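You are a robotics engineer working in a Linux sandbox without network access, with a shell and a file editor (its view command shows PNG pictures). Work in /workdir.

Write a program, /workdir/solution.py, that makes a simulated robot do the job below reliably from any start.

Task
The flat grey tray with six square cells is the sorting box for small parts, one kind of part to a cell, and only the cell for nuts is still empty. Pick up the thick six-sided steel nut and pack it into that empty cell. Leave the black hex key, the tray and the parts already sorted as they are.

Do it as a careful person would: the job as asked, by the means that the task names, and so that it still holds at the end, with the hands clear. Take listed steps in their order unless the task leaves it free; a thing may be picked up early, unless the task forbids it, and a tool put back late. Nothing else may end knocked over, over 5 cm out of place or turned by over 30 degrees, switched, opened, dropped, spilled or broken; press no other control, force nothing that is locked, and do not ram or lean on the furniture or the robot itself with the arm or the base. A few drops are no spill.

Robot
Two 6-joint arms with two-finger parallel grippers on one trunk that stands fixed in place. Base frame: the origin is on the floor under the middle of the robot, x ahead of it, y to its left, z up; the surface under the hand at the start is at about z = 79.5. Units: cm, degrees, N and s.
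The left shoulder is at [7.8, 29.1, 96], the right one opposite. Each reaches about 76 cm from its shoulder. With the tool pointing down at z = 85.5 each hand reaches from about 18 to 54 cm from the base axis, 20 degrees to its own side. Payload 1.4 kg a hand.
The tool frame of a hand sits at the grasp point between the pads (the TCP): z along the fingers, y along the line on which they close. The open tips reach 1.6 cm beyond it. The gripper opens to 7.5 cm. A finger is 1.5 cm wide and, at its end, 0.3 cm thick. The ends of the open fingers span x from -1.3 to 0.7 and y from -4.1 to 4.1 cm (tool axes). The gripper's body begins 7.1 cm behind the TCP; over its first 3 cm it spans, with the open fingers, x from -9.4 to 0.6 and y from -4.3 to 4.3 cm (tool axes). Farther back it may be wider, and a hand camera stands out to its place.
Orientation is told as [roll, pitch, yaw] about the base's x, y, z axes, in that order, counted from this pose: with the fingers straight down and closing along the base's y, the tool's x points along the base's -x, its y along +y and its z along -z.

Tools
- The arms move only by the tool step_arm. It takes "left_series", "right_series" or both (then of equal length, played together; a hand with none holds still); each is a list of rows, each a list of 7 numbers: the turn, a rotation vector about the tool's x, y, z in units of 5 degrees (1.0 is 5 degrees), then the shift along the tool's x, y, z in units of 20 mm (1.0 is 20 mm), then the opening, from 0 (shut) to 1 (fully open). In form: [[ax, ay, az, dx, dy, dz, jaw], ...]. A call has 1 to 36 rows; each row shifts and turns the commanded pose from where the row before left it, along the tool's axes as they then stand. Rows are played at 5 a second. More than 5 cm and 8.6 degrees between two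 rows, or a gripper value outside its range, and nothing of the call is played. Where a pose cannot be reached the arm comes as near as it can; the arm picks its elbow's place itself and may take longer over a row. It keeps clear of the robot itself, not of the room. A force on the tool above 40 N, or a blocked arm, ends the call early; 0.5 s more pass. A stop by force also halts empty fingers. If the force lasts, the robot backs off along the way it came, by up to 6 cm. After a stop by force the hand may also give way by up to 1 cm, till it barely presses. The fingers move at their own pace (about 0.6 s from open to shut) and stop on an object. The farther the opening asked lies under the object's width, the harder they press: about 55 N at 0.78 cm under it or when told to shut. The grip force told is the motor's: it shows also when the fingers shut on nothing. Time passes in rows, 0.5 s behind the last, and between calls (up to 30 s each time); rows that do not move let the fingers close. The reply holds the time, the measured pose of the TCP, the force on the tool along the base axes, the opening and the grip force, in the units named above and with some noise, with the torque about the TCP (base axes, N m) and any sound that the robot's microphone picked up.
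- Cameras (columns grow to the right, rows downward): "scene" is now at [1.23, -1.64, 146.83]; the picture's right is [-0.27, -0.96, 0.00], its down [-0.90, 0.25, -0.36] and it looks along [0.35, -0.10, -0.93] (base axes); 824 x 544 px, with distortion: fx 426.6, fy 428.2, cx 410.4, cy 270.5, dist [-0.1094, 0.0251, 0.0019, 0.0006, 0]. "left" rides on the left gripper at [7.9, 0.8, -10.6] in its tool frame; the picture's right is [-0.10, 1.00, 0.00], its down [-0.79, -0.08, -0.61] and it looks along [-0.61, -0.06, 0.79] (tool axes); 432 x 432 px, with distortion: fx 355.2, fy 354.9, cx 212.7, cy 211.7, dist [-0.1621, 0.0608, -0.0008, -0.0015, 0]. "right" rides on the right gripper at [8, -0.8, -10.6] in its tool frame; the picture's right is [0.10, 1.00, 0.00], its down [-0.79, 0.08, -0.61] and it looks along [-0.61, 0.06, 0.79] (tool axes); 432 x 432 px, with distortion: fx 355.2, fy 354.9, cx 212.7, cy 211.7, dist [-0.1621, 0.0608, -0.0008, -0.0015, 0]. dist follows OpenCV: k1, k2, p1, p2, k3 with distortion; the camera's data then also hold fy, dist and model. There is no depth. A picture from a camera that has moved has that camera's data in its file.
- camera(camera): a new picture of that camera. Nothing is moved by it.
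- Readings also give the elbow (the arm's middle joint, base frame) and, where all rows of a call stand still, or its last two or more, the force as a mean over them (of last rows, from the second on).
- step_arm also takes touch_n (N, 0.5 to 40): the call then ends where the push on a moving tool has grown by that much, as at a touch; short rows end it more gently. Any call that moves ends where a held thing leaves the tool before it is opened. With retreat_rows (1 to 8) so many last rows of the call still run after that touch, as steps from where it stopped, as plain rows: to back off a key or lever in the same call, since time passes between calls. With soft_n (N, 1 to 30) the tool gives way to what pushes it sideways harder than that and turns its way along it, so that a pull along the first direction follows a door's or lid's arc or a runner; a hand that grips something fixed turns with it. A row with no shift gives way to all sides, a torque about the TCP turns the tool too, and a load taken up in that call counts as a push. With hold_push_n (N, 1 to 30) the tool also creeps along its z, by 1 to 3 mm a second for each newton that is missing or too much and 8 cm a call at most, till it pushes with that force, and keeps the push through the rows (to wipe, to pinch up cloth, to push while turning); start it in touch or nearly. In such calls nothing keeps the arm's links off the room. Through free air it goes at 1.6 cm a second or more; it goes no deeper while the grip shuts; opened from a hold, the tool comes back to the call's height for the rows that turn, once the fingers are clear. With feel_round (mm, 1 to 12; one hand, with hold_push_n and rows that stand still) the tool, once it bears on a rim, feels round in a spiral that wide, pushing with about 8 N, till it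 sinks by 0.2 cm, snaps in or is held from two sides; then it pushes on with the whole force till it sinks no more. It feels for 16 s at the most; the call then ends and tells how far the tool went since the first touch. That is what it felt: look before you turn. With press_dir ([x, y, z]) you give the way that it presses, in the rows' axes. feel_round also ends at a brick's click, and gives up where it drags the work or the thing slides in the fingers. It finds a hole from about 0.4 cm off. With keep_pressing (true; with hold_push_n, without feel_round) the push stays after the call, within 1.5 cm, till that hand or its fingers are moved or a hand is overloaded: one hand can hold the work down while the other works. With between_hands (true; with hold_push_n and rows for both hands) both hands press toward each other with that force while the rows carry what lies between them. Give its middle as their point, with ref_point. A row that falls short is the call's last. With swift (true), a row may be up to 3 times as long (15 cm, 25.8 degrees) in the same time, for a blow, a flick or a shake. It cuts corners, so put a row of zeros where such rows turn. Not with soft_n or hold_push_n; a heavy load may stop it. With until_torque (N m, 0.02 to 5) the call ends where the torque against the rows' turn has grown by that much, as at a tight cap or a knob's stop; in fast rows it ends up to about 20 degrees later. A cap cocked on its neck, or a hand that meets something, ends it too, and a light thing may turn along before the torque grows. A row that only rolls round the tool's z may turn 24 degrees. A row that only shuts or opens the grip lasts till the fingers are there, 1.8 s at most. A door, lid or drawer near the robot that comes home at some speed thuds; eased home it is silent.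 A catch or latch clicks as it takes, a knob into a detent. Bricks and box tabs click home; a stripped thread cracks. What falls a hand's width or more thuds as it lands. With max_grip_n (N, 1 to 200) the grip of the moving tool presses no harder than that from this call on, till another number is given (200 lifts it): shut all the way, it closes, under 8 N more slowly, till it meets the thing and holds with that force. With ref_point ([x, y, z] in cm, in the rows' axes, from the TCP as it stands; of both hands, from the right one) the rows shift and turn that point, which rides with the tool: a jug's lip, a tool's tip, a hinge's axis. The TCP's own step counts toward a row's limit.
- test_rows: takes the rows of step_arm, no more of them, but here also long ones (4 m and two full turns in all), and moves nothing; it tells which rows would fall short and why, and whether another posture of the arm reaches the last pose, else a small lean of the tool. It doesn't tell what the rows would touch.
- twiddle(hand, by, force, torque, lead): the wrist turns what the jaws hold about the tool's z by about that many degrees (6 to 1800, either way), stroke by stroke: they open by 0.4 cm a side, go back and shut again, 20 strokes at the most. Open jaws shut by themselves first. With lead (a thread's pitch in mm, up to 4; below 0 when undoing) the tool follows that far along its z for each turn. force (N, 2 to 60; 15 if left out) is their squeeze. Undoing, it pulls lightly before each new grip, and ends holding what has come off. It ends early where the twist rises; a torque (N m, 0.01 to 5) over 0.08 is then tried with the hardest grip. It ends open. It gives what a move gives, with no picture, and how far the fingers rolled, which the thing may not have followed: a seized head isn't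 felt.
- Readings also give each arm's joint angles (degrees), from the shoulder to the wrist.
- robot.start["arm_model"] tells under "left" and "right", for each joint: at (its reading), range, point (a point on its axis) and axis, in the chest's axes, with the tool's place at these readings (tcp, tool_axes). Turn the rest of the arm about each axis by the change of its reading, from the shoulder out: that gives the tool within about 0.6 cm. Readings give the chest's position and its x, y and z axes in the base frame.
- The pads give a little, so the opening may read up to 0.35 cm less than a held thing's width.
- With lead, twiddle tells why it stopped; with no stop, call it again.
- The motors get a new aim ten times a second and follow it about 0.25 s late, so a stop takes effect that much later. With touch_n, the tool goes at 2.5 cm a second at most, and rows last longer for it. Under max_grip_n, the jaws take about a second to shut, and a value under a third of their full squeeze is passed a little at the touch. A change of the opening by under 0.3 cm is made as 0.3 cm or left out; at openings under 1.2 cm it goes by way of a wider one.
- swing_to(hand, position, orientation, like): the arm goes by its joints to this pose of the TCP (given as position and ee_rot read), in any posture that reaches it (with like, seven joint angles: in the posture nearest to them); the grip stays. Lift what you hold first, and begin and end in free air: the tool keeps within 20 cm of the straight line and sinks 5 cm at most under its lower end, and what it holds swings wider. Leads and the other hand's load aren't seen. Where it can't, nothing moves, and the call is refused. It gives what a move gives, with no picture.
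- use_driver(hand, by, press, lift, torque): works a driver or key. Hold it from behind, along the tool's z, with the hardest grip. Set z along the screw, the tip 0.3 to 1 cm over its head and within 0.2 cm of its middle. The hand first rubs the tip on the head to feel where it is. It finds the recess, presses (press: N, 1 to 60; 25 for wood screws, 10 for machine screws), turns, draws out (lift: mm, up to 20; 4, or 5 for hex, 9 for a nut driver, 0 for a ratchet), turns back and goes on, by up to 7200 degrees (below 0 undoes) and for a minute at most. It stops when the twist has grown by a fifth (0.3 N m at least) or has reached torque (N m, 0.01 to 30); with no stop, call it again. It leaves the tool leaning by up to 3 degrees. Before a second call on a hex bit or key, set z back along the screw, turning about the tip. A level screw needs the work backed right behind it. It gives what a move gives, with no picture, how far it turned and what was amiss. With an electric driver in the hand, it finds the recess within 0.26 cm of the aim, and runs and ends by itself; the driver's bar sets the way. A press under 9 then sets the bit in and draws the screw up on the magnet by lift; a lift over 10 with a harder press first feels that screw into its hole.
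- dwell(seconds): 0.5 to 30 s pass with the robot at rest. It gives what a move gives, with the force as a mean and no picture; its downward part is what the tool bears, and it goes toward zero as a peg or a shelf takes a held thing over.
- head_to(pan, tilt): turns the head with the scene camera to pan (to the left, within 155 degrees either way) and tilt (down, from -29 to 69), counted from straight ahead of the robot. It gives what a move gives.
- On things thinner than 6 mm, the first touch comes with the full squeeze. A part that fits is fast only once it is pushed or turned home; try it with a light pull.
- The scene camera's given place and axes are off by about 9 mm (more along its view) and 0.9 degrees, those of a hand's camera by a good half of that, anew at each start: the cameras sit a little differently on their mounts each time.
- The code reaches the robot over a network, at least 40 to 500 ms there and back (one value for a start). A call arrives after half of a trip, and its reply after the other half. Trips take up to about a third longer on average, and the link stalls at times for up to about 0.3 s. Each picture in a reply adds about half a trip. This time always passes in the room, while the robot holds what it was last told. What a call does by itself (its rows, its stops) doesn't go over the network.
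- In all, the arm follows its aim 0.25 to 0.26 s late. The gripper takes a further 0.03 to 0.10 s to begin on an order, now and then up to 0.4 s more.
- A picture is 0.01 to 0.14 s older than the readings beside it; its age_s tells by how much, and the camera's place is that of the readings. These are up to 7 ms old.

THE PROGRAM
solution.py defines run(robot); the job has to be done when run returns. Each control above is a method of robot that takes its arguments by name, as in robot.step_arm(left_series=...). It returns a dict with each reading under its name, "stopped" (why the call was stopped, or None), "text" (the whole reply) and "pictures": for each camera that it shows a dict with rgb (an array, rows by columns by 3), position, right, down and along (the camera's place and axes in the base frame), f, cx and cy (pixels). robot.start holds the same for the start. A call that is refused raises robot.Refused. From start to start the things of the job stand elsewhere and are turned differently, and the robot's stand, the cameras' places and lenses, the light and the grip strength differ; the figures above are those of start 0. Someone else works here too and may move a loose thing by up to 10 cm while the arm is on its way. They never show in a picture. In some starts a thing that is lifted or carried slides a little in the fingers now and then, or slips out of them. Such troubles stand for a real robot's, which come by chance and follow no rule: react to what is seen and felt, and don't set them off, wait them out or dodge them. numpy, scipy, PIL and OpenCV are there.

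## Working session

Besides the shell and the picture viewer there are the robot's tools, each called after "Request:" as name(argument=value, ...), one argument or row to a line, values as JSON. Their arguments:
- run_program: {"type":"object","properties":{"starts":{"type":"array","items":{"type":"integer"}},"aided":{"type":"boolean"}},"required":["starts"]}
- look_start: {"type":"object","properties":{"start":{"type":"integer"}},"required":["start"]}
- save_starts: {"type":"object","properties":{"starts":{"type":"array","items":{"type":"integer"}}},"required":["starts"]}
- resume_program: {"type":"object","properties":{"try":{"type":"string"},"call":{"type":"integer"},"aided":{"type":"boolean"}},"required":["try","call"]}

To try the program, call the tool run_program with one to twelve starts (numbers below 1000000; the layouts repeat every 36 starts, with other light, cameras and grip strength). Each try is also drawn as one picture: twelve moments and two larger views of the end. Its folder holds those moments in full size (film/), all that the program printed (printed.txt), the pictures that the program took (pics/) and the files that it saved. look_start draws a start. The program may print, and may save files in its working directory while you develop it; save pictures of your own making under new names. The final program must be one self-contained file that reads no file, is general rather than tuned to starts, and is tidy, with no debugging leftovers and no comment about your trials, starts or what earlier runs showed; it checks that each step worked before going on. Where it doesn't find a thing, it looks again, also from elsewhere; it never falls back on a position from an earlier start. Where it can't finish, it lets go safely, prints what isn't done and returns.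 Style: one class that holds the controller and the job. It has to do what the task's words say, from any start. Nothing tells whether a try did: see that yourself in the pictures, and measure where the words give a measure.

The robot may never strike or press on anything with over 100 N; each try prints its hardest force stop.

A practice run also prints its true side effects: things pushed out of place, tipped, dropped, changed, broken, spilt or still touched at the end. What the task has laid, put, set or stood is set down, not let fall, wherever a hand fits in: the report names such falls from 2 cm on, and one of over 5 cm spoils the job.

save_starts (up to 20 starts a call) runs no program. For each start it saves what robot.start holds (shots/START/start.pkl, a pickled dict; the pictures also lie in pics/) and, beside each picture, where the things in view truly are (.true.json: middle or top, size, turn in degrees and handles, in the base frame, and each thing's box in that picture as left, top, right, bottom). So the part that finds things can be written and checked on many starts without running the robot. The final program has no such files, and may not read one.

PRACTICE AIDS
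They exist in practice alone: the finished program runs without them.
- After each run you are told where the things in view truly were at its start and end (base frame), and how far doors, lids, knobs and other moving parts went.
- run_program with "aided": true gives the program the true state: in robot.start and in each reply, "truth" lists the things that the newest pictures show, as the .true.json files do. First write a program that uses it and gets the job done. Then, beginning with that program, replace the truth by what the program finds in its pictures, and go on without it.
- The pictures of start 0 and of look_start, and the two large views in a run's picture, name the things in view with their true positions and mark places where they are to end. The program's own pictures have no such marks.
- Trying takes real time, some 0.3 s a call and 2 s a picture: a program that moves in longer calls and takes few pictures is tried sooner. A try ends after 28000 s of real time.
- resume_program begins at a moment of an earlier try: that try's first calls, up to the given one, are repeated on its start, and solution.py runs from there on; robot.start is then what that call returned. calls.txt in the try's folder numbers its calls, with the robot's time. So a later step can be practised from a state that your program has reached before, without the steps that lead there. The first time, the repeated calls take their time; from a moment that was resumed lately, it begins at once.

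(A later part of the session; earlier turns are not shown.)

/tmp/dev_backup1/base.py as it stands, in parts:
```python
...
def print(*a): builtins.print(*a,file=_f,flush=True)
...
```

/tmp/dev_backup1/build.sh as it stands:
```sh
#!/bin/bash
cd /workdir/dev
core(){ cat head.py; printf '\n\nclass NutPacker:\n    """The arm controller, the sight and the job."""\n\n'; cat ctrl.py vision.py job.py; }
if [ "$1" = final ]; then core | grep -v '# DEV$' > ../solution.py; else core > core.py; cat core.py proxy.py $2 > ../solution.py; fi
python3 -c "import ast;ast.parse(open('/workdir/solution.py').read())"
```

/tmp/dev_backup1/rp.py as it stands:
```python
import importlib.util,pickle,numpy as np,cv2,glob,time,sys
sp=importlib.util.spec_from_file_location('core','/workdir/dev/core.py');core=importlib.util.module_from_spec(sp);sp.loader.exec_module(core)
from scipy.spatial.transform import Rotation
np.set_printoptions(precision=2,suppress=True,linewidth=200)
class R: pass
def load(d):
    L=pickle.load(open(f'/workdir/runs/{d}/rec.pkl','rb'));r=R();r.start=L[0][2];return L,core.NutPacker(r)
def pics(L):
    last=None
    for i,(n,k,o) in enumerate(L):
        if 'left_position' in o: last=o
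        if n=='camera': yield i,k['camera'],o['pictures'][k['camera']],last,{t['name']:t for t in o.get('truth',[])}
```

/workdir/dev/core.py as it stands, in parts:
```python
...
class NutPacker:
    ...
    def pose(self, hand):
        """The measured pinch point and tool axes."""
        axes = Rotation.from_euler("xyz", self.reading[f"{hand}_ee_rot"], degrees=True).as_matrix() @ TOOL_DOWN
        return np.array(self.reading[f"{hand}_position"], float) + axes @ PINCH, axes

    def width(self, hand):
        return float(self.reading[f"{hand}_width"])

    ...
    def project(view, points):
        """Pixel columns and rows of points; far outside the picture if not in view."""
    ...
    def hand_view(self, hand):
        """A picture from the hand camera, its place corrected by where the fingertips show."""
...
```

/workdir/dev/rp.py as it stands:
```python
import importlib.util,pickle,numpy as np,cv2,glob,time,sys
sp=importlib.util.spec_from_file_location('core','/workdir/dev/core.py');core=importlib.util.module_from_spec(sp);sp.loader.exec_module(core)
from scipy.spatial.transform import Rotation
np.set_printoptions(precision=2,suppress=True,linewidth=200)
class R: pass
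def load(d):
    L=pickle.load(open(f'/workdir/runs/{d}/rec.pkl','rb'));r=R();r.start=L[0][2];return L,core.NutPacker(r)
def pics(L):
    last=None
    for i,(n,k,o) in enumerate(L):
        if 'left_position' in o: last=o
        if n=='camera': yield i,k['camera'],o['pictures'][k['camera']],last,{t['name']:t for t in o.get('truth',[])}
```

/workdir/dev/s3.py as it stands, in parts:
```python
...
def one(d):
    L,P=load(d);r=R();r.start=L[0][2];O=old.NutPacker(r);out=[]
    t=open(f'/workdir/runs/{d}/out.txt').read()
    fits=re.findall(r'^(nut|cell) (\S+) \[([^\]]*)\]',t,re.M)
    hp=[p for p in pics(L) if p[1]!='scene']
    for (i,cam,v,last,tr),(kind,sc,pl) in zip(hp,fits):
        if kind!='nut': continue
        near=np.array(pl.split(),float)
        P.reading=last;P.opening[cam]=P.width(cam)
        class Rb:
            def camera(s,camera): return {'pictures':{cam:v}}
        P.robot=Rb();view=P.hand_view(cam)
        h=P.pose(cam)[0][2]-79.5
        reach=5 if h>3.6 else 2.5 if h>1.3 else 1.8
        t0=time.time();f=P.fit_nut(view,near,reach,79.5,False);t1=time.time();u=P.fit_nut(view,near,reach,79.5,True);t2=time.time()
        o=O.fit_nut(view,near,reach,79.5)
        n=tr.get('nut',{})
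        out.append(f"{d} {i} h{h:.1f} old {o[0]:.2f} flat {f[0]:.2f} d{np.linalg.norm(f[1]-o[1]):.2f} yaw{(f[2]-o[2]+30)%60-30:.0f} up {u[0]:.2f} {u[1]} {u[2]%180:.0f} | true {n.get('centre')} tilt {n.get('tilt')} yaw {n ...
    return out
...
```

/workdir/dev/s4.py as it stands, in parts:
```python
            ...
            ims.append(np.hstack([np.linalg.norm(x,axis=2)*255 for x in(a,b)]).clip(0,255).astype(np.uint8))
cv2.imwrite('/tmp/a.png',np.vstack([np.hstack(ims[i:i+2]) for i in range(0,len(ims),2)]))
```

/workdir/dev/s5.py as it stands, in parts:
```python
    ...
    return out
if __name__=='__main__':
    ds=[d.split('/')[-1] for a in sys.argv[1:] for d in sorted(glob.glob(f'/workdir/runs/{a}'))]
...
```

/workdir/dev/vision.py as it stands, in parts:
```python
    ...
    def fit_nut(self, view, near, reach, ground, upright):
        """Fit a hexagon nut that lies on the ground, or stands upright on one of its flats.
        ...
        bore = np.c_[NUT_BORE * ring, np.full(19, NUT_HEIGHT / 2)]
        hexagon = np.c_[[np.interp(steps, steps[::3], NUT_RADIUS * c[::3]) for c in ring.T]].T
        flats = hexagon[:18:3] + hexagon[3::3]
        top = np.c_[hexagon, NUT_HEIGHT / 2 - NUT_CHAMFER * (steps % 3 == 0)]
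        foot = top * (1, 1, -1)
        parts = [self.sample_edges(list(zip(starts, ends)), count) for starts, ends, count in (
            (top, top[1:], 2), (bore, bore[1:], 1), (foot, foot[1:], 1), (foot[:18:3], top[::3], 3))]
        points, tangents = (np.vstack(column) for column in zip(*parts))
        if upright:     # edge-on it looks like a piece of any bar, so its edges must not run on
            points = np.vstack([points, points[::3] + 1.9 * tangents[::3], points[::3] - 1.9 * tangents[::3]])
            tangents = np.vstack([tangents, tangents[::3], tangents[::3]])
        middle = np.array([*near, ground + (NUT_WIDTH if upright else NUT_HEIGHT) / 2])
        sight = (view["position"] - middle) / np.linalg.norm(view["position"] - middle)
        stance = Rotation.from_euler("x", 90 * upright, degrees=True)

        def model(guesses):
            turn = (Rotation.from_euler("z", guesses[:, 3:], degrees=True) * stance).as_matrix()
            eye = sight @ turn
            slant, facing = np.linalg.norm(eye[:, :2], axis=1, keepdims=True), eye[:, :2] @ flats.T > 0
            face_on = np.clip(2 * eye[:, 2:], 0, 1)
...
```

Request:
run_program(
  starts=[1,3,4,9,34,42],
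  aided=true,
)

```text
start 1: the program ran to its end; ended at 450 s after 288 calls; force stops 9, the hardest at 48 N; side effects: none; picture: runs/013_start1/film.png
truly, at the start (base frame, cm): nut middle [40.4, 14.6, 79.9], turned 2.0 degrees; middle front tray well top [52.8, 0.0, 79.8], turned -90.0 degrees; hex key middle [41.3, -5.8, 79.9], turned 68.0 degrees; bolt middle [52.8, 9.4, 80.8], turned -90.0 degrees; bolt middle [52.7, -9.2, 80.8], turned -90.0 degrees; six-well puck tray middle [57.5, 0.0, 80.1], turned -90.0 degrees; bolt middle [62.3, 9.2, 80.8], turned -90.0 degrees; bolt middle [62.3, -9.2, 80.8], turned -90.0 degrees; insulating tape middle [62.3, 0.0, 80.8], turned -90.0 degrees; puck carrier middle [69.5, 29.0, 80.1], turned -90.0 degrees
truly, at the end (base frame, cm): nut middle [37.9, 19.4, 79.9], turned -84.0 degrees; middle front tray well top [52.8, 0.0, 79.8], turned -90.0 degrees; hex key middle [41.3, -5.8, 79.9], turned 68.0 degrees
truly, parts that move: start button slides from 0 (shut) to 4 (open) mm: -0 at the start, -0 to -0 on the way, -0 at the end

start 3: the program ran to its end; ended at 587 s after 501 calls; force stops 0; side effects: scrap nut was dragged, not carried; picture: runs/013_start3/film.png
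truly, at the start (base frame, cm): nut middle [44.2, 4.9, 79.9], turned 144.0 degrees; middle front tray well top [58.9, 0.0, 79.8], turned -90.0 degrees; hex key middle [44.8, -8.3, 79.9], turned -70.0 degrees; bolt middle [58.9, 9.4, 80.8], turned -90.0 degrees; bolt middle [58.8, -9.2, 80.8], turned -90.0 degrees; six-well puck tray middle [63.6, 0.0, 80.1], turned -90.0 degrees; bolt middle [68.4, 9.2, 80.8], turned -90.0 degrees; insulating tape middle [68.4, 0.0, 80.8], turned -90.0 degrees
truly, at the end (base frame, cm): nut middle [49.1, 6.7, 79.9], turned 153.0 degrees; middle front tray well top [60.6, -0.8, 79.8], turned -89.0 degrees; hex key middle [44.8, -8.3, 79.9], turned -70.0 degrees
truly, parts that move: start button slides from 0 (shut) to 4 (open) mm: -0 at the start, -0 to -0 on the way, -0 at the end; stop button slides from 0 (shut) to 4 (open) mm: -0 at the start, -0 to -0 on the way, -0 at the end; reset button slides from 0 (shut) to 4 (open) mm: -0 at the start, -0 to -0 on the way, -0 at the end; jog button slides from 0 (shut) to 4 (open) mm: -0 at the start, -0 to -0 on the way, -0 at the end; read button slides from 0 (shut) to 4 (open) mm: -0 at the start, -0 to -0 on the way, -0 at the end

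start 4: the program ran to its end; ended at 121 s after 71 calls; force stops 0; side effects: none; picture: runs/013_start4/film.png
truly, at the start (base frame, cm): nut middle [39.1, 1.4, 79.9], turned 38.0 degrees; middle front tray well top [60.3, -4.2, 79.8], turned -90.0 degrees; hex key middle [39.5, -21.8, 79.9], turned -115.0 degrees; bolt middle [60.2, -13.4, 80.8], turned -90.0 degrees; bolt middle [60.3, 5.2, 80.8], turned -90.0 degrees; six-well puck tray middle [65.0, -4.2, 80.1], turned -90.0 degrees; bolt middle [69.8, -13.4, 80.8], turned -90.0 degrees; bolt middle [69.8, 5.0, 80.8], turned -90.0 degrees; insulating tape middle [69.8, -4.2, 80.8], turned -90.0 degrees
truly, at the end (base frame, cm): nut middle [60.1, -4.2, 80.7], turned 115.0 degrees; middle front tray well top [60.3, -4.2, 79.8], turned -90.0 degrees; hex key middle [39.5, -21.8, 79.9], turned -115.0 degrees
truly, parts that move: stop button slides from 0 (shut) to 4 (open) mm: -0 at the start, -0 to -0 on the way, -0 at the end; reset button slides from 0 (shut) to 4 (open) mm: -0 at the start, -0 to -0 on the way, -0 at the end; start button slides from 0 (shut) to 4 (open) mm: -0 at the start, -0 to -0 on the way, -0 at the end; jog button slides from 0 (shut) to 4 (open) mm: -0 at the start, -0 to -0 on the way, -0 at the end; read button slides from 0 (shut) to 4 (open) mm: -0 at the start, -0 to -0 on the way, -0 at the end; zero button slides from 0 (shut) to 4 (open) mm: -0 at the start, -0 to -0 on the way, -0 at the end

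start 9: the program ran to its end; ended at 681 s after 456 calls; force stops 0; side effects: hex key was pushed out of place; hex key was to be left alone; picture: runs/013_start9/film.png
truly, at the start (base frame, cm): nut middle [45.6, 0.3, 79.9], turned -23.0 degrees; middle front tray well top [55.5, -5.0, 79.8], turned -90.0 degrees; hex key middle [43.2, -15.0, 79.9], turned -90.0 degrees; bolt middle [55.4, -14.2, 80.8], turned -90.0 degrees; bolt middle [55.5, 4.4, 80.8], turned -90.0 degrees; six-well puck tray middle [60.2, -5.0, 80.1], turned -90.0 degrees; bolt middle [65.0, -14.2, 80.8], turned -90.0 degrees; insulating tape middle [65.0, -5.0, 80.8], turned -90.0 degrees; bolt middle [65.0, 4.2, 80.8], turned -90.0 degrees
truly, at the end (base frame, cm): nut middle [54.8, -4.5, 80.7], turned -159.0 degrees; middle front tray well top [55.5, -5.0, 79.8], turned -90.0 degrees; hex key middle [50.2, -2.4, 80.2], turned -59.0 degrees
truly, parts that move: stop button slides from 0 (shut) to 4 (open) mm: -0 at the start, -0 to -0 on the way, -0 at the end; start button slides from 0 (shut) to 4 (open) mm: -0 at the start, -0 to -0 on the way, -0 at the end; reset button slides from 0 (shut) to 4 (open) mm: -0 at the start, -0 to -0 on the way, -0 at the end; jog button slides from 0 (shut) to 4 (open) mm: -0 at the start, -0 to -0 on the way, -0 at the end; read button slides from 0 (shut) to 4 (open) mm: -0 at the start, -0 to -0 on the way, -0 at the end; zero button slides from 0 (shut) to 4 (open) mm: -0 at the start, -0 to -0 on the way, -0 at the end

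start 34: the program ran to its end; ended at 262 s after 153 calls; force stops 0; side effects: none; picture: runs/013_start34/film.png
truly, at the start (base frame, cm): nut middle [46.6, 14.0, 79.9], turned 160.0 degrees; middle front tray well top [60.3, -5.2, 79.8], turned -90.0 degrees; hex key middle [41.4, -26.8, 79.9], turned -91.0 degrees; bolt middle [60.3, 4.2, 80.8], turned -90.0 degrees; bolt middle [60.2, -14.4, 80.8], turned -90.0 degrees; six-well puck tray middle [65.0, -5.2, 80.1], turned -90.0 degrees
truly, at the end (base frame, cm): nut middle [60.6, -5.6, 80.7], turned -158.0 degrees; middle front tray well top [60.4, -5.3, 79.8], turned -90.0 degrees; hex key middle [41.4, -26.8, 79.9], turned -91.0 degrees
truly, parts that move: start button slides from 0 (shut) to 4 (open) mm: -0 at the start, -0 to -0 on the way, -0 at the end; stop button slides from 0 (shut) to 4 (open) mm: -0 at the start, -0 to -0 on the way, -0 at the end; reset button slides from 0 (shut) to 4 (open) mm: -0 at the start, -0 to -0 on the way, -0 at the end; jog button slides from 0 (shut) to 4 (open) mm: -0 at the start, -0 to -0 on the way, -0 at the end; zero button slides from 0 (shut) to 4 (open) mm: -0 at the start, -0 to -0 on the way, -0 at the end; read button slides from 0 (shut) to 4 (open) mm: -0 at the start, -0 to -0 on the way, -0 at the end; emergency stop knob slides from 0 (shut) to 8 (open) mm: 0 at the start, 0 to 0 on the way, 0 at the end; speed dial turns from -60 (shut) to 60 (open) degrees: 0 at the start, 0 to 0 on the way, 0 at the end

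start 42: the program ran to its end; ended at 621 s after 480 calls; force stops 0; side effects: none; picture: runs/013_start42/film.png
truly, at the start (base frame, cm): nut middle [51.1, 5.6, 79.9], turned -165.0 degrees; middle front tray well top [60.3, -10.9, 79.8], turned -90.0 degrees; hex key middle [47.5, -13.4, 79.9], turned -165.0 degrees; bolt middle [60.2, -20.1, 80.8], turned -90.0 degrees; bolt middle [60.3, -1.5, 80.8], turned -90.0 degrees; six-well puck tray middle [65.0, -10.9, 80.1], turned -90.0 degrees; insulating tape middle [69.8, -10.9, 80.8], turned -90.0 degrees; puck carrier middle [69.5, 24.0, 80.1], turned -90.0 degrees; bolt middle [69.8, -20.1, 80.8], turned -90.0 degrees; bolt middle [69.8, -1.7, 80.8], turned -90.0 degrees
truly, at the end (base frame, cm): nut middle [50.9, 8.9, 79.9], turned 165.0 degrees; middle front tray well top [60.3, -10.9, 79.8], turned -90.0 degrees; hex key middle [47.5, -13.4, 79.9], turned -165.0 degrees
truly, parts that move: start button slides from 0 (shut) to 4 (open) mm: -0 at the start, -0 to -0 on the way, -0 at the end; stop button slides from 0 (shut) to 4 (open) mm: -0 at the start, -0 to -0 on the way, -0 at the end; reset button slides from 0 (shut) to 4 (open) mm: -0 at the start, -0 to -0 on the way, -0 at the end; jog button slides from 0 (shut) to 4 (open) mm: -0 at the start, -0 to -0 on the way, -0 at the end; read button slides from 0 (shut) to 4 (open) mm: -0 at the start, -0 to -0 on the way, -0 at the end
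```

```bash
cd /workdir/runs; for s in 9 3 42; do echo == $s; grep -v '^spots\|^fetch\|^changes\|^survey' 013_start$s/out.txt | cut -c1-90 | head -62; done
```

```text
== 9
TRUE [45.6, 0.3, 79.9] 0 -23.0
nut 0.46 [45.35  0.61] -22 False [0.46]
nut 0.38 [45.37  0.53] -22 False [0.38]
nut 0.38 [46.89  0.  ] -28 False [0.38]
touch 79.65 0.84 -1.33
nut 0.38 [47.17 -1.18] -28 False [0.38]
touch 79.66 -0.73 -1.09
nut 0.37 [47.33 -2.47] -28 False [0.37]
touch 79.65 -0.89 -1.13
nut 0.38 [49.22 -2.7 ] -29 False [0.38]
touch 80.03 0.74 -1.31
Setback: the fingers could not be set on either side of the nut.
TRUE [45.2, -1.4, 79.9] 0 -27.0
nut 0.41 [44.92 -1.1 ] -24 False [0.41]
nut 0.36 [44.95 -1.16] -19 False [0.36]
nut 0.37 [46.79 -1.42] -30 False [0.37]
touch 79.61 1.16 -1.34
nut 0.39 [47.41 -2.4 ] -31 False [0.39]
touch 79.61 -0.34 -1.16
nut 0.32 [47.52 -3.58] -30 False [0.32]
touch 79.63 -0.98 -1.05
nut 0.33 [47.21 -5.09] -30 False [0.33]
touch 79.62 -1.57 -1.02
Setback: the fingers could not be set on either side of the nut.
TRUE [44.4, -3.0, 79.9] 0 -29.0
nut 0.41 [44.02 -2.78] -29 False [0.41]
nut 0.36 [44.02 -2.77] -28 False [0.36]
nut 0.38 [43.41 -3.3 ] -31 False [0.38]
touch 79.56 -0.88 -0.17
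nut 0.42 [43.42 -3.47] -30 False [0.42]
touch 79.54 -0.15 -0.12
Setback: the fingers did not close on the nut.
TRUE [45.6, -2.4, 79.9] 0 -22.0
nut 0.41 [45.3  -2.19] -17 False [0.41, 0.21]
nut 0.38 [45.33 -2.14] -22 False [0.38, 0.19]
nut 0.37 [47.41 -2.09] -23 False [0.37, 0.26]
touch 79.63 1.18 -1.37
nut 0.33 [47.31 -0.54] -6 False [0.33, 0.31]
touch 79.66 0.72 1.15
nut 0.37 [47.36  1.21] -7 False [0.37, 0.22]
touch 79.68 1.09 1.25
nut 0.38 [47.41  2.97] -7 False [0.38, 0.23]
touch 79.71 1.1 1.22
Setback: the fingers could not be set on either side of the nut.
TRUE [45.6, -2.4, 79.9] 0 -22.0
nut 0.4 [45.37 -2.08] -18 False [0.4, 0.19]
nut 0.4 [45.39 -2.08] -18 False [0.4, 0.2]
nut 0.36 [47.1  -2.35] -24 False [0.36, 0.26]
touch 79.66 1.03 -1.35
nut 0.38 [47.75 -3.43] -24 False [0.38, 0.19]
touch 79.65 -0.32 -1.23
nut 0.34 [47.31 -5.09] -24 False [0.34, 0.17]
touch 79.67 -1.79 -0.94
nut 0.31 [47.24 -3.69] 17 False [0.31, 0.19]
touch 79.69 0.77 1.13
Setback: the fingers could not be set on either side of the nut.
TRUE [43.2, -5.0, 79.9] 0 -17.0
nut 0.41 [42.85 -4.69] -15 False [0.41, 0.18]
nut 0.38 [43.   -4.71] -15 False [0.38, 0.21]
nut 0.38 [42.52 -5.3 ] -10 False [0.38, 0.27]
touch 79.6 -0.82 -0.14
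nut 0.41 [42.43 -5.47] -10 False [0.41, 0.27]
== 3
TRUE [44.2, 4.9, 79.9] 0 144.0
nut 0.21 [49.99  4.37] -9 False [0.21]
Setback: no nut lies where it was expected.
TRUE [49.1, 6.7, 79.9] 0 153.0
nut 0.48 [51.24  4.37] 22 False [0.48]
nut 0.37 [50.34  4.9 ] 21 False [0.37]
nut 0.41 [50.74  3.28] 14 False [0.41]
touch 80.48 1.1 -1.1
nut 0.4 [51.06  1.55] 13 False [0.4]
touch 80.45 1.36 -1.17
nut 0.38 [51.07 -0.14] 13 False [0.38]
touch 80.48 1.05 -1.29
nut 0.42 [51.5  -1.94] 12 False [0.42]
touch 80.56 1.16 -1.12
Setback: the fingers could not be set on either side of the nut.
TRUE [49.1, 6.7, 79.9] 0 153.0
nut 0.47 [51.3   4.39] -34 False [0.47]
nut 0.39 [50.37  4.88] -20 False [0.39]
nut 0.34 [51.17  5.28] -31 False [0.34]
nut 0.4 [50.81  4.19] -29 False [0.4]
touch 80.41 0.12 -1.13
nut 0.4 [51.51  2.54] -29 False [0.4]
touch 80.44 1.09 -1.26
nut 0.35 [50.71  1.79] -30 False [0.35]
touch 80.44 -0.45 -0.98
nut 0.38 [51.35  0.48] -29 False [0.38]
touch 80.46 1.17 -1.13
Setback: the fingers could not be set on either side of the nut.
TRUE [49.1, 6.7, 79.9] 0 153.0
nut 0.47 [51.21  4.39] 23 False [0.47]
nut 0.37 [50.33  5.03] 27 False [0.37]
nut 0.38 [50.84  3.18] 13 False [0.38]
touch 80.47 1.38 -1.09
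nut 0.39 [51.16  1.35] 13 False [0.39]
touch 80.46 1.35 -1.23
nut 0.38 [51.2  -0.34] 13 False [0.38]
touch 80.47 1.1 -1.29
nut 0.38 [51.62 -2.17] 13 False [0.38]
touch 80.5 1.4 -1.2
Setback: the fingers could not be set on either side of the nut.
TRUE [49.1, 6.7, 79.9] 0 153.0
nut 0.48 [51.29  4.33] 25 False [0.48]
nut 0.42 [50.36  4.86] -26 False [0.42]
nut 0.43 [50.98  3.05] 16 False [0.43]
touch 80.46 1.36 -1.25
nut 0.41 [51.16  1.33] 16 False [0.41]
touch 80.45 1.16 -1.33
nut 0.4 [51.32 -0.17] 16 False [0.4]
touch 80.47 1.05 -1.16
nut 0.4 [51.6  -1.87] 16 False [0.4]
touch 80.49 1.19 -1.26
Setback: the fingers could not be set on either side of the nut.
TRUE [49.1, 6.7, 79.9] 0 153.0
nut 0.46 [51.36  4.32] -36 False [0.46]
nut 0.42 [50.36  4.86] -35 False [0.42]
nut 0.41 [51.    2.96] 16 False [0.41]
touch 80.49 1.52 -1.21
nut 0.4 [51.44  1.17] 15 False [0.4]
touch 80.45 1.44 -1.19
nut 0.4 [51.69 -0.55] 15 False [0.4]
touch 80.48 1.2 -1.24
nut 0.36 [51.12 -1.31] 13 False [0.36]
== 42
TRUE [51.1, 5.6, 79.9] 0 -165.0
nut 0.4 [50.1   3.51] 11 False [0.4]
nut 0.52 [50.9   2.61] 14 False [0.52]
nut 0.44 [51.33  3.49] 17 False [0.44]
touch 78.72 0.78 -0.01
nut 0.45 [51.31  3.99] 18 False [0.45]
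touch 78.75 0.44 0.15
nut 0.48 [51.36  4.08] -42 False [0.48]
touch 78.79 -0.0 0.02
Setback: the fingers did not close on the nut.
TRUE [51.2, 5.9, 79.9] 0 -174.0
nut 0.4 [50.22  3.87] 2 False [0.4, 0.23]
nut 0.45 [50.68  2.91] -54 False [0.45, 0.12]
nut 0.47 [51.22  3.97] -51 False [0.47, 0.26]
touch 78.59 1.08 0.08
nut 0.48 [51.28  4.38] 10 False [0.48, 0.28]
touch 78.62 0.21 0.18
Setback: the fingers did not close on the nut.
TRUE [51.2, 5.9, 79.9] 0 -174.0
nut 0.42 [50.22  3.84] 3 False [0.42, 0.22]
nut 0.48 [50.66  2.91] 6 False [0.48, 0.18]
nut 0.47 [51.15  3.96] 9 False [0.47, 0.24]
touch 78.6 1.01 0.05
nut 0.48 [51.34  4.31] 10 False [0.48, 0.25]
touch 78.64 0.21 0.07
Setback: the fingers did not close on the nut.
TRUE [51.3, 5.9, 79.9] 0 -172.0
nut 0.39 [50.33  3.86] 5 False [0.39, 0.22]
nut 0.44 [50.9   2.88] -51 False [0.44, 0.13]
nut 0.48 [51.33  3.8 ] 11 False [0.48, 0.21]
touch 78.64 0.9 -0.01
nut 0.49 [51.45  4.35] 12 False [0.49, 0.25]
touch 78.67 0.4 0.24
nut 0.48 [51.44  4.38] 12 False [0.48, 0.23]
touch 78.7 -0.14 0.09
Setback: the fingers did not close on the nut.
TRUE [51.3, 6.6, 79.9] 0 -179.0
nut 0.43 [50.47  4.64] 6 False [0.43, 0.24]
nut 0.46 [51.04  3.59] 2 False [0.46, 0.18]
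nut 0.44 [51.5   4.77] -5 False [0.44, 0.21]
touch 78.68 1.14 -0.0
nut 0.44 [51.61  5.25] 6 False [0.44, 0.23]
touch 78.7 0.37 0.14
nut 0.42 [51.62  5.25] 2 False [0.42, 0.23]
touch 78.73 -0.11 0.03
Setback: the fingers did not close on the nut.
TRUE [51.1, 7.8, 79.9] 0 175.0
nut 0.43 [50.12  5.63] -1 False [0.43, 0.26]
nut 0.46 [50.56  4.82] -4 False [0.46, 0.17]
nut 0.43 [51.08  5.75] -7 False [0.43, 0.29]
touch 78.62 0.9 0.12
nut 0.43 [51.23  6.27] -7 False [0.43, 0.31]
touch 78.63 0.34 0.18
Setback: the fingers did not close on the nut.
TRUE [51.4, 7.7, 79.9] 0 178.0
nut 0.48 [50.53  5.65] 1 False [0.48, 0.23]
nut 0.47 [50.91  4.75] -2 False [0.47, 0.15]
nut 0.43 [51.44  5.75] -5 False [0.43, 0.24]
touch 78.65 0.99 0.07
nut 0.48 [51.45  6.15] 2 False [0.48, 0.23]
touch 78.68 0.23 0.2
Setback: the fingers did not close on the nut.
```

```bash
cd /workdir/dev; cat > s6.py <<'E'
from rp import *
import re
def show(items,out='/tmp/a.png',cols=4,crop=None):
    ims=[]
    for d,idx in items:
        L,P=load(d)
        t=open(f'/workdir/runs/{d}/out.txt').read()
        fits=re.findall(r'^(nut|cell) (\S+) \[([^\]]*)\](.*)',t,re.M)
        hp=[p for p in pics(L) if p[1]!='scene']
        for k,((i,cam,v,last,tr),f) in enumerate(zip(hp,fits)):
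            if k>max(idx): break
            P.reading=last;P.opening[cam]=P.width(cam) if P.width(cam)>2.2 else 0
            class Rb:
                def camera(s,camera): return {'pictures':{cam:v}}
            P.robot=Rb();view=P.hand_view(cam)
            if k not in idx: continue
            im=v['rgb'].copy();p=np.array(f[2].split(),float)
            pt,ax=P.pose(cam)
            u,w=P.project(view,np.array([[*p[:2],min(79.9,pt[2]) if pt[2]<80.8 else 79.9],pt]))
            cv2.circle(im,(int(u[0]),int(w[0])),3,(255,0,0),-1);cv2.circle(im,(int(u[1]),int(w[1])),3,(0,255,0),-1)
            cv2.putText(im,f"{d[4:]} {k} {f[1]}{f[3][:10]} lean {np.degrees(np.arccos(-ax[2,2])):.0f}",(4,420),0,0.55,(255,255,0),1)
            print(d,k,i,'pinch',pt,'err',P.mount_error.get(cam,[0])[-1],'true',tr['nut']['centre'] if 'nut' in tr else None)
            ims.append(im)
    while len(ims)%cols: ims.append(ims[0]*0)
    cv2.imwrite(out,np.vstack([np.hstack(ims[i:i+cols]) for i in range(0,len(ims),cols)])[...,::-1])
if __name__=='__main__': show(eval(sys.argv[1]))
E
python3 s6.py "[('013_start9',(0,1,2,3)),('013_start3',(1,2,3,4)),('013_start42',(0,1,2,4))]"
```

```text
013_start9 0 6 pinch [44.04 -3.03 85.5 ] err [-1.18 -0.12  0.5 ] true [45.6, 0.3, 79.9]
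013_start9 1 8 pinch [45.16  0.42 82.46] err [-1.11 -0.15  0.43] true [45.6, 0.3, 79.9]
013_start9 2 18 pinch [45.41  0.54 80.25] err [-1.15 -0.15  0.54] true [45.6, 0.3, 79.9]
013_start9 3 29 pinch [47.08  0.13 80.25] err [-1.04 -0.15  0.37] true [45.6, 0.3, 79.9]
013_start3 1 12 pinch [47.3   8.98 85.65] err [-0.6   0.53  0.35] true [49.1, 6.7, 79.9]
013_start3 2 14 pinch [51.32  4.63 82.62] err [-0.61  0.52  0.36] true [49.1, 6.7, 79.9]
013_start3 3 22 pinch [50.56  4.82 81.08] err [-0.48  0.5   0.25] true [49.1, 6.7, 79.9]
013_start3 4 31 pinch [50.72  3.3  81.04] err [-0.56  0.51  0.29] true [49.1, 6.7, 79.9]
013_start42 0 6 pinch [50.03  5.2  85.8 ] err [ 0.28  0.06 -0.53] true [51.1, 5.6, 79.9]
013_start42 1 8 pinch [50.    3.56 82.61] err [ 0.24  0.15 -0.49] true [51.1, 5.6, 79.9]
013_start42 2 20 pinch [51.06  2.76 79.32] err [ 0.23  0.16 -0.36] true [51.1, 5.6, 79.9]
013_start42 4 46 pinch [51.38  4.08 79.38] err [ 0.26  0.06 -0.44] true [51.1, 5.6, 79.9]
```

View /tmp/a.png

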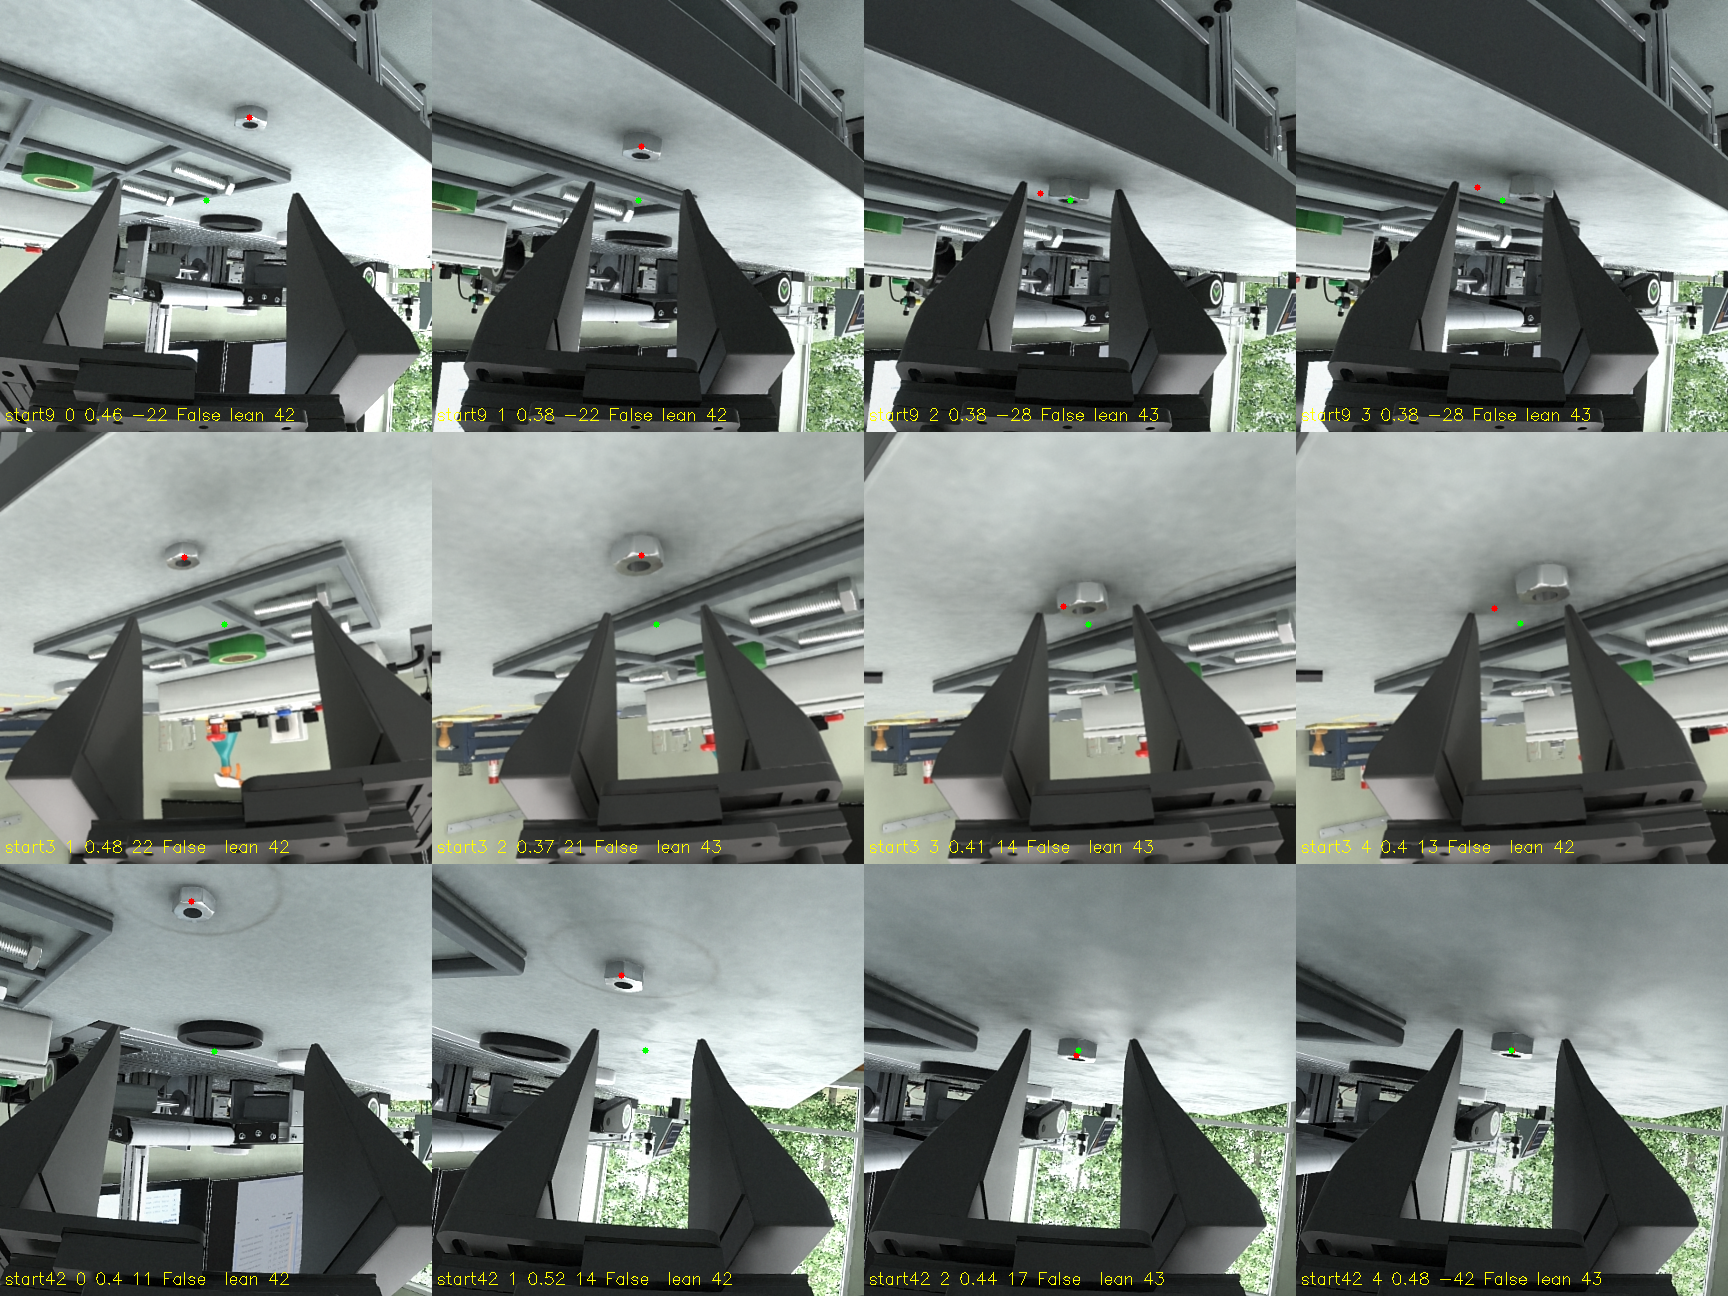

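```bash
cd /workdir/dev; cat > mkds.py <<'E'
# dataset of hand views used for nut fits (camera place corrected as in the run)
from rp import *
import re,multiprocessing as mp
cv2.setNumThreads(1)
def one(d):
    L,P=load(d);out=[]
    t=open(f'/workdir/runs/{d}/out.txt').read()
    fits=re.findall(r'^(nut|cell) (\S+) \[([^\]]*)\](.*)\n(touch.*)?',t,re.M)
    hp=[p for p in pics(L) if p[1]!='scene']
    if len(hp)!=len(fits):
        hp=[p for p in hp if p[3][p[1]+'_width']>2.2];fits=[f for f in fits if f[0]=='nut']
        if len(hp)!=len(fits): print('skip',d);return []
    for k,((i,cam,v,last,tr),f) in enumerate(zip(hp,fits)):
        if f[0]!='nut' or k>40: continue
        P.reading=last;P.opening[cam]=P.width(cam)
        class Rb:
            def camera(s,camera): return {'pictures':{cam:v}}
        P.robot=Rb();view=P.hand_view(cam)
        pt,ax=P.pose(cam)
        stage=2 if f[4] else 0 if P.width(cam)>6 else 1
        nxt=L[i+1] if i+1<len(L) else None
        gw=nxt[2][cam+'_width'] if nxt and nxt[0]=='step_arm' and nxt[1].get(cam+'_series',[[1]])[-1][-1]==0 else None
        out.append(dict(d=d,k=k,view=view,pt=pt,ax=ax,stage=stage,level=float(f[4].split()[1]) if f[4] else 79.5,score=float(f[1]),place=np.array(f[2].split(),float),true=tr.get('nut'),grip=gw,lean=np.degrees(np.arccos(-ax[2,2]))))
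    return out
if __name__=='__main__':
    ds=[d.split('/')[-1] for a in sys.argv[2:] for d in sorted(glob.glob(f'/workdir/runs/{a}'))]
    with mp.Pool(2) as p: A=[x for o in p.imap(one,ds) for x in o]
    pickle.dump(A,open(sys.argv[1],'wb'));print(len(A))
E
export OMP_NUM_THREADS=1 OPENBLAS_NUM_THREADS=1; time python3 mkds.py /tmp/nutds.pkl '008*' '009*' '010*' '011*' '013*'
python3 - <<'E'
import pickle,numpy as np
A=pickle.load(open('/tmp/nutds.pkl','rb'))
g=[a for a in A if a['grip'] is not None]
print('normal leans',sorted(round(a['lean']) for a in g if not a['d'].startswith('013')))
print([(a['d'],round(a['lean']),a['grip']) for a in g if a['d'].startswith('013') or not 1.2<a['grip']<1.7])
E
for s in 1 4 34; do echo == $s; grep -v '^spots\|^fetch\|^changes\|^survey' ../runs/013_start$s/out.txt | cut -c1-110 | head -42; done
```

```text
369
normal leans [8, 8, 8, 8, 8, 9, 9, 9, 9, 9, 9, 9, 9, 9, 9, 9, 9, 9, 9, 9, 10, 10, 10, 11, 12, 12, 12, 13, 13, 13, 14, 14, 14, 15, 17, 17, 17, 18, 20, 20, 21, 21, 21, 22, 22, 23, 27, 28, 28]
[('008_start11', 22, 1.72), ('010_start3', 21, 1.85), ('010_start4', 22, 0.0), ('013_start1', 43, 1.51), ('013_start1', 43, 1.51), ('013_start1', 44, 2.9), ('013_start1', 43, 1.51), ('013_start34', 43, 1.5), ('013_start34', 23, 0.75), ('013_start4', 43, 1.51), ('013_start4', 9, 1.74), ('013_start42', 43, 0.0), ('013_start42', 43, 0.0), ('013_start42', 43, 0.0), ('013_start42', 43, 0.0), ('013_start42', 43, 0.0), ('013_start42', 43, 0.0), ('013_start42', 43, 0.0), ('013_start42', 43, 0.0), ('013_start42', 43, 0.0), ('013_start9', 43, 0.0), ('013_start9', 43, 1.52)]
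== 1
TRUE [40.4, 14.6, 79.9] 0 2.0
nut 0.49 [40.78 13.93] 1 False [0.49]
nut 0.45 [40.44 14.11] 0 False [0.45]
nut 0.37 [40.07 14.31] 11 False [0.37]
touch 79.6 -0.52 0.19
nut 0.35 [40.12 14.25] 2 False [0.35]
touch 79.57 -0.02 -0.06
Setback: injected drop.
TRUE [41.4, 17.4, 79.9] 180 -25.0
nut 0.51 [41.8  16.91] -26 False [0.51, 0.23]
nut 0.5 [41.93 17.1 ] -27 False [0.5, 0.22]
nut 0.48 [41.2  17.48] 34 False [0.48, 0.26]
touch 79.69 -0.93 -0.05
nut 0.49 [41.23 17.44] -26 False [0.49, 0.28]
touch 79.69 -0.05 -0.07
Setback: injected drop.
TRUE [39.8, 18.5, 79.9] 180 -72.0
nut 0.49 [40.24 17.92] 5 False [0.49, 0.23]
nut 0.42 [39.92 18.09] -1 False [0.42, 0.19]
nut 0.35 [39.44 18.22] -14 False [0.35, 0.26]
touch 79.55 -0.55 0.16
nut 0.36 [39.25 18.17] -14 False [0.36, 0.22]
touch 79.6 -0.31 -0.1
Setback: a move was stopped in row 1 (left hand): the force on the tool passed its limit at 40 N (the readings
TRUE [39.9, 18.3, 79.9] 180 -70.0
nut 0.5 [40.21 17.79] -16 False [0.5, 0.26]
nut 0.48 [40.09 17.9 ] -19 False [0.48, 0.21]
nut 0.46 [39.47 18.13] -16 False [0.46, 0.31]
touch 79.62 -0.6 0.06
nut 0.38 [39.47 18.28] -8 False [0.38, 0.32]
touch 79.66 -0.1 0.0
Setback: injected drop.
TRUE [37.9, 19.4, 79.9] 180 -84.0
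nut 0.49 [38.34 18.89] -3 False [0.49, 0.25]
nut 0.42 [38.07 18.99] -28 False [0.42, 0.18]
nut 0.48 [38.44 19.01] -32 False [0.48, 0.22]
Setback: a move was stopped in row 2 (left hand): the force on the tool passed its limit at 48 N (the readings
TRUE [37.9, 19.4, 79.9] 180 -84.0
nut 0.5 [38.32 18.88] -29 False [0.5, 0.22]
nut 0.46 [38.46 19.02] -32 False [0.46, 0.27]
Setback: a move was stopped in row 2 (left hand): the force on the tool passed its limit at 47 N (the readings
TRUE [37.9, 19.4, 79.9] 180 -84.0
== 4
TRUE [39.1, 1.4, 79.9] 0 38.0
nut 0.43 [39.33  3.42] -18 False [0.43]
nut 0.36 [39.33  3.16] -16 False [0.36]
nut 0.37 [38.26  1.8 ] 34 False [0.37]
touch 80.11 -1.76 -0.33
nut 0.35 [38.35  1.83] 41 False [0.35]
touch 80.1 -0.22 -0.06
Setback: injected drop.
TRUE [44.2, -4.8, 80.3] 90 92.0
nut 0.33 [43.88 -3.67] -83 True [0.21, 0.33]
nut 0.35 [43.98 -4.1 ] -85 True [0.27, 0.35]
nut 0.55 [43.85 -4.23] -89 True [0.41, 0.55]
touch 79.68 -0.15 -0.11
cell 0.4 [60.38 -3.62 80.42] from [59.05 -4.2 ]
cell 0.37 [61.   -3.54 79.99] from [60.38 -3.62]
fill 0.07
set 0.44 [60.15 -3.95 80.97]
Done: the nut lies in the tray's empty cell.
== 34
TRUE [46.6, 14.0, 79.9] 0 160.0
nut 0.54 [45.46 14.8 ] -20 False [0.54]
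nut 0.21 [48.33 11.97] -59 False [0.21]
Setback: no nut lies where it was expected.
TRUE [39.9, 12.1, 79.9] 0 160.0
nut 0.5 [39.79 11.49] -17 False [0.5]
nut 0.4 [39.73 11.64] -12 False [0.4]
nut 0.36 [39.53 11.44] -17 False [0.36]
touch 79.49 -0.35 0.02
Setback: injected drop.
TRUE [44.0, 10.0, 80.3] 90 -163.0
nut 0.23 [43.68  9.28] -21 True [0.22, 0.23]
Setback: no nut lies where it was expected.
TRUE [44.0, 10.0, 80.3] 90 -163.0
nut 0.22 [43.61  9.56] -23 True [0.19, 0.22]
Setback: no nut lies where it was expected.
TRUE [44.0, 10.0, 80.3] 90 -163.0
nut 0.23 [43.74  9.35] -23 True [0.22, 0.23]
Setback: no nut lies where it was expected.
TRUE [44.0, 10.0, 80.3] 90 -163.0
nut 0.24 [43.94  9.03] -27 False [0.24, 0.23]
Setback: no nut lies where it was expected.
TRUE [44.0, 10.0, 80.3] 90 -163.0
nut 0.22 [ 45.21 -16.26] -7 True [0.22, 0.22]
Setback: no nut lies where it was expected.
TRUE [44.0, 10.0, 80.3] 90 -163.0
nut 0.22 [ 69.75 -26.54] -180 True [0.14, 0.22]
Setback: no nut lies where it was expected.
TRUE [44.0, 10.0, 80.3] 90 -163.0
nut 0.22 [ 42.33 -31.92] 23 False [0.22, 0.2]
Setback: no nut lies where it was expected.
TRUE [44.0, 10.0, 80.3] 90 -163.0
nut 0.25 [43.72  9.37] -25 True [0.21, 0.25]
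nut 0.3 [44.28  9.72] 19 True [0.23, 0.3]
nut 0.36 [44.04  9.85] 28 True [0.25, 0.36]
nut 0.52 [43.85  9.8 ] -158 True [0.26, 0.52]
touch 79.58 -0.17 0.02
cell 0.34 [60.72 -5.4  79.54] from [59.65 -5.44]
cell 0.33 [61.08 -5.37 79.25] from [60.72 -5.4 ]
fill 0.05
set 0.57 [60.56 -5.66 80.35]
Done: the nut lies in the tray's empty cell.
real	0m9.742s
user	0m16.525s
sys	0m1.448s
```

```bash
cd /workdir/dev; python3 - <<'E'
s=open('vision.py').read()
s=s.replace("""        if upright:     # edge-on it looks like a piece of any bar, so its edges must not run on
            points = np.vstack([points, points[::3] + 1.9 * tangents[::3], points[::3] - 1.9 * tangents[::3]])
            tangents = np.vstack([tangents, tangents[::3], tangents[::3]])
""","""        points = np.vstack([points, points[::3] + 1.9 * tangents[::3], points[::3] - 1.9 * tangents[::3]])
        tangents = np.vstack([tangents, tangents[::3], tangents[::3]])
""")
s=s.replace("""            if upright:
                weights = np.hstack([weights, np.tile(-1.5 * weights[:, ::3], 2)])
""","""            weights = np.hstack([weights, np.tile(-RUN_ON[upright] * weights[:, ::3], 2)])
""")
open('vision.py','w').write(s)
open('head.py','a').write("RUN_ON = [1.0, 1.5]  # DEV\n")
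E
./build.sh dev
cat > s7.py <<'E'
from rp import *
import multiprocessing as mp
cv2.setNumThreads(1)
A=pickle.load(open('/tmp/nutds.pkl','rb'))
L,P=load('011_start42');del L
fe=P.fit_edges;keep={}
def hook(*a,**k):
    r=fe(*a,**k);keep['b']=r[1];return r
P.fit_edges=hook
def one(j):
    a=A[j];out=[]
    near=a['pt'][:2] if a['stage']==2 else a['place']
    for w in (0,1.0):
        core.RUN_ON[0]=w
        s,p,y=P.fit_nut(a['view'],near,[5,2.5,1.8][a['stage']],a['level'],False)
        out.append((s,p,y,keep['b'][2]))
    return out
if __name__=='__main__':
    with mp.Pool(2) as p: R_=p.map(one,range(len(A)))
    pickle.dump(R_,open('/tmp/fit7.pkl','wb'))
E
export OMP_NUM_THREADS=1 OPENBLAS_NUM_THREADS=1; time python3 s7.py
cat > s8.py <<'E'
import pickle,numpy as np
np.set_printoptions(precision=2,suppress=True,linewidth=220)
A=pickle.load(open('/tmp/nutds.pkl','rb'));F=pickle.load(open('/tmp/fit7.pkl','rb'))
for st in range(3):
  for name,sel in(('lean<16',lambda a:a['lean']<16),('16-35',lambda a:16<=a['lean']<35),('>35',lambda a:a['lean']>=35)):
    J=[j for j,a in enumerate(A) if a['stage']==st and sel(a) and a['true'] and a['true']['tilt'] in(0,180) and np.linalg.norm(a['place']-a['true']['centre'][:2])<3.3 and a['score']>[.31,.26,.17][st]]
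    if not J: continue
    s0=np.array([F[j][0][0] for j in J]);s1=np.array([F[j][1][0] for j in J]);dp=np.array([np.linalg.norm(F[j][0][1]-F[j][1][1]) for j in J]);dz=np.array([F[j][1][3] for j in J])
    print(st,name,len(J),'old',np.percentile(s0,[0,10,50]),'new',np.percentile(s1,[0,10,50]),'moved',(dp>.3).sum(),'depth',np.percentile(dz,[0,10,50,90,100]))
print('false')
for j,a in enumerate(A):
    if a['true'] and np.linalg.norm(a['place']-a['true']['centre'][:2])>=3.3 and a['stage']<2 and np.linalg.norm(F[j][1][1]-a['true']['centre'][:2])>=3.3: print(a['d'][:11],a['stage'],round(F[j][0][0],2),round(F[j][1][0],2),end=' | ')
print('\ngrips')
for j,a in enumerate(A):
    if a['grip'] is not None and a['lean']>19: print(a['d'],round(a['lean']),a['grip'],a['true']['tilt'],'depth %.2f'%F[j][1][3],'score %.2f'%F[j][1][0])
E
python3 s8.py
```

```text
0 lean<16 47 old [0.36 0.48 0.54] new [0.33 0.47 0.52] moved 0 depth [0.69 0.85 1.31 1.97 2.49]
0 16-35 8 old [0.47 0.48 0.52] new [0.45 0.47 0.5 ] moved 0 depth [-0.04  0.22  1.22  1.75  1.8 ]
0 >35 40 old [0.37 0.4  0.47] new [0.34 0.38 0.44] moved 0 depth [-1.3  -1.17  0.34  1.15  2.05]
1 lean<16 34 old [0.27 0.45 0.53] new [0.24 0.43 0.5 ] moved 0 depth [-0.97  0.63  1.15  1.45  1.76]
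1 16-35 15 old [0.4  0.41 0.5 ] new [0.37 0.38 0.47] moved 0 depth [-0.17  0.39  1.27  2.01  2.13]
1 >35 43 old [0.34 0.37 0.42] new [0.29 0.34 0.38] moved 0 depth [-1.77 -1.48  0.55  1.07  1.77]
2 lean<16 42 old [0.25 0.34 0.45] new [0.22 0.31 0.42] moved 0 depth [0.16 0.37 0.69 1.01 1.13]
2 16-35 21 old [0.37 0.44 0.59] new [0.36 0.4  0.54] moved 0 depth [-0.54 -0.28  0.56  0.87  1.17]
2 >35 53 old [0.33 0.35 0.4 ] new [0.21 0.26 0.35] moved 10 depth [-1.39 -0.86 -0.29  0.33  1.06]
false
008_start13 1 0.17 0.12 | 008_start15 1 0.15 0.11 | 009_start22 0 0.18 0.14 | 009_start24 1 0.15 0.1 | 009_start26 1 0.14 0.12 | 010_start3 0 0.26 0.2 | 010_start4 1 0.15 0.1 | 011_start42 0 0.41 0.36 | 011_start42 1 0.19 0.14 | 011_start42 0 0.26 0.21 | 011_start43 1 0.14 0.1 | 011_start66 1 0.15 0.12 | 011_start70 0 0.23 0.18 | 013_start34 1 0.28 0.17 | 013_start34 0 0.2 0.17 | 013_start34 0 0.21 0.13 | 013_start34 0 0.22 0.19 | 
grips
008_start11 22 1.72 0 depth 0.90 score 0.40
008_start15 21 1.52 0 depth 0.39 score 0.36
008_start6 28 1.5 0 depth -0.29 score 0.40
009_start25 20 1.52 0 depth 0.55 score 0.48
009_start26 28 1.51 0 depth 0.57 score 0.62
010_start3 21 1.85 90 depth -0.03 score 0.30
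010_start4 22 0.0 0 depth -0.10 score 0.60
010_start4 23 1.51 0 depth 0.59 score 0.58
011_start42 27 1.52 0 depth -0.54 score 0.45
011_start44 21 1.52 0 depth 0.36 score 0.61
011_start47 20 1.54 0 depth 1.17 score 0.60
013_start1 43 1.51 0 depth 0.34 score 0.31
013_start1 43 1.51 180 depth 0.16 score 0.43
013_start1 44 2.9 180 depth 0.27 score 0.32
013_start1 43 1.51 180 depth -0.38 score 0.33
013_start34 43 1.5 0 depth 0.01 score 0.31
013_start34 23 0.75 90 depth -0.29 score 0.20
013_start4 43 1.51 0 depth 0.12 score 0.30
013_start42 43 0.0 0 depth -0.70 score 0.44
013_start42 43 0.0 0 depth -0.45 score 0.43
013_start42 43 0.0 0 depth -0.52 score 0.43
013_start42 43 0.0 0 depth -0.52 score 0.44
013_start42 43 0.0 0 depth -0.43 score 0.40
013_start42 43 0.0 0 depth -0.64 score 0.40
013_start42 43 0.0 0 depth -0.95 score 0.45
013_start42 43 0.0 0 depth -0.84 score 0.39
013_start42 43 0.0 0 depth -1.05 score 0.39
013_start9 43 0.0 0 depth -0.16 score 0.35
013_start9 43 1.52 0 depth -0.06 score 0.38
real	1m23.967s
user	2m39.347s
sys	0m6.062s
```

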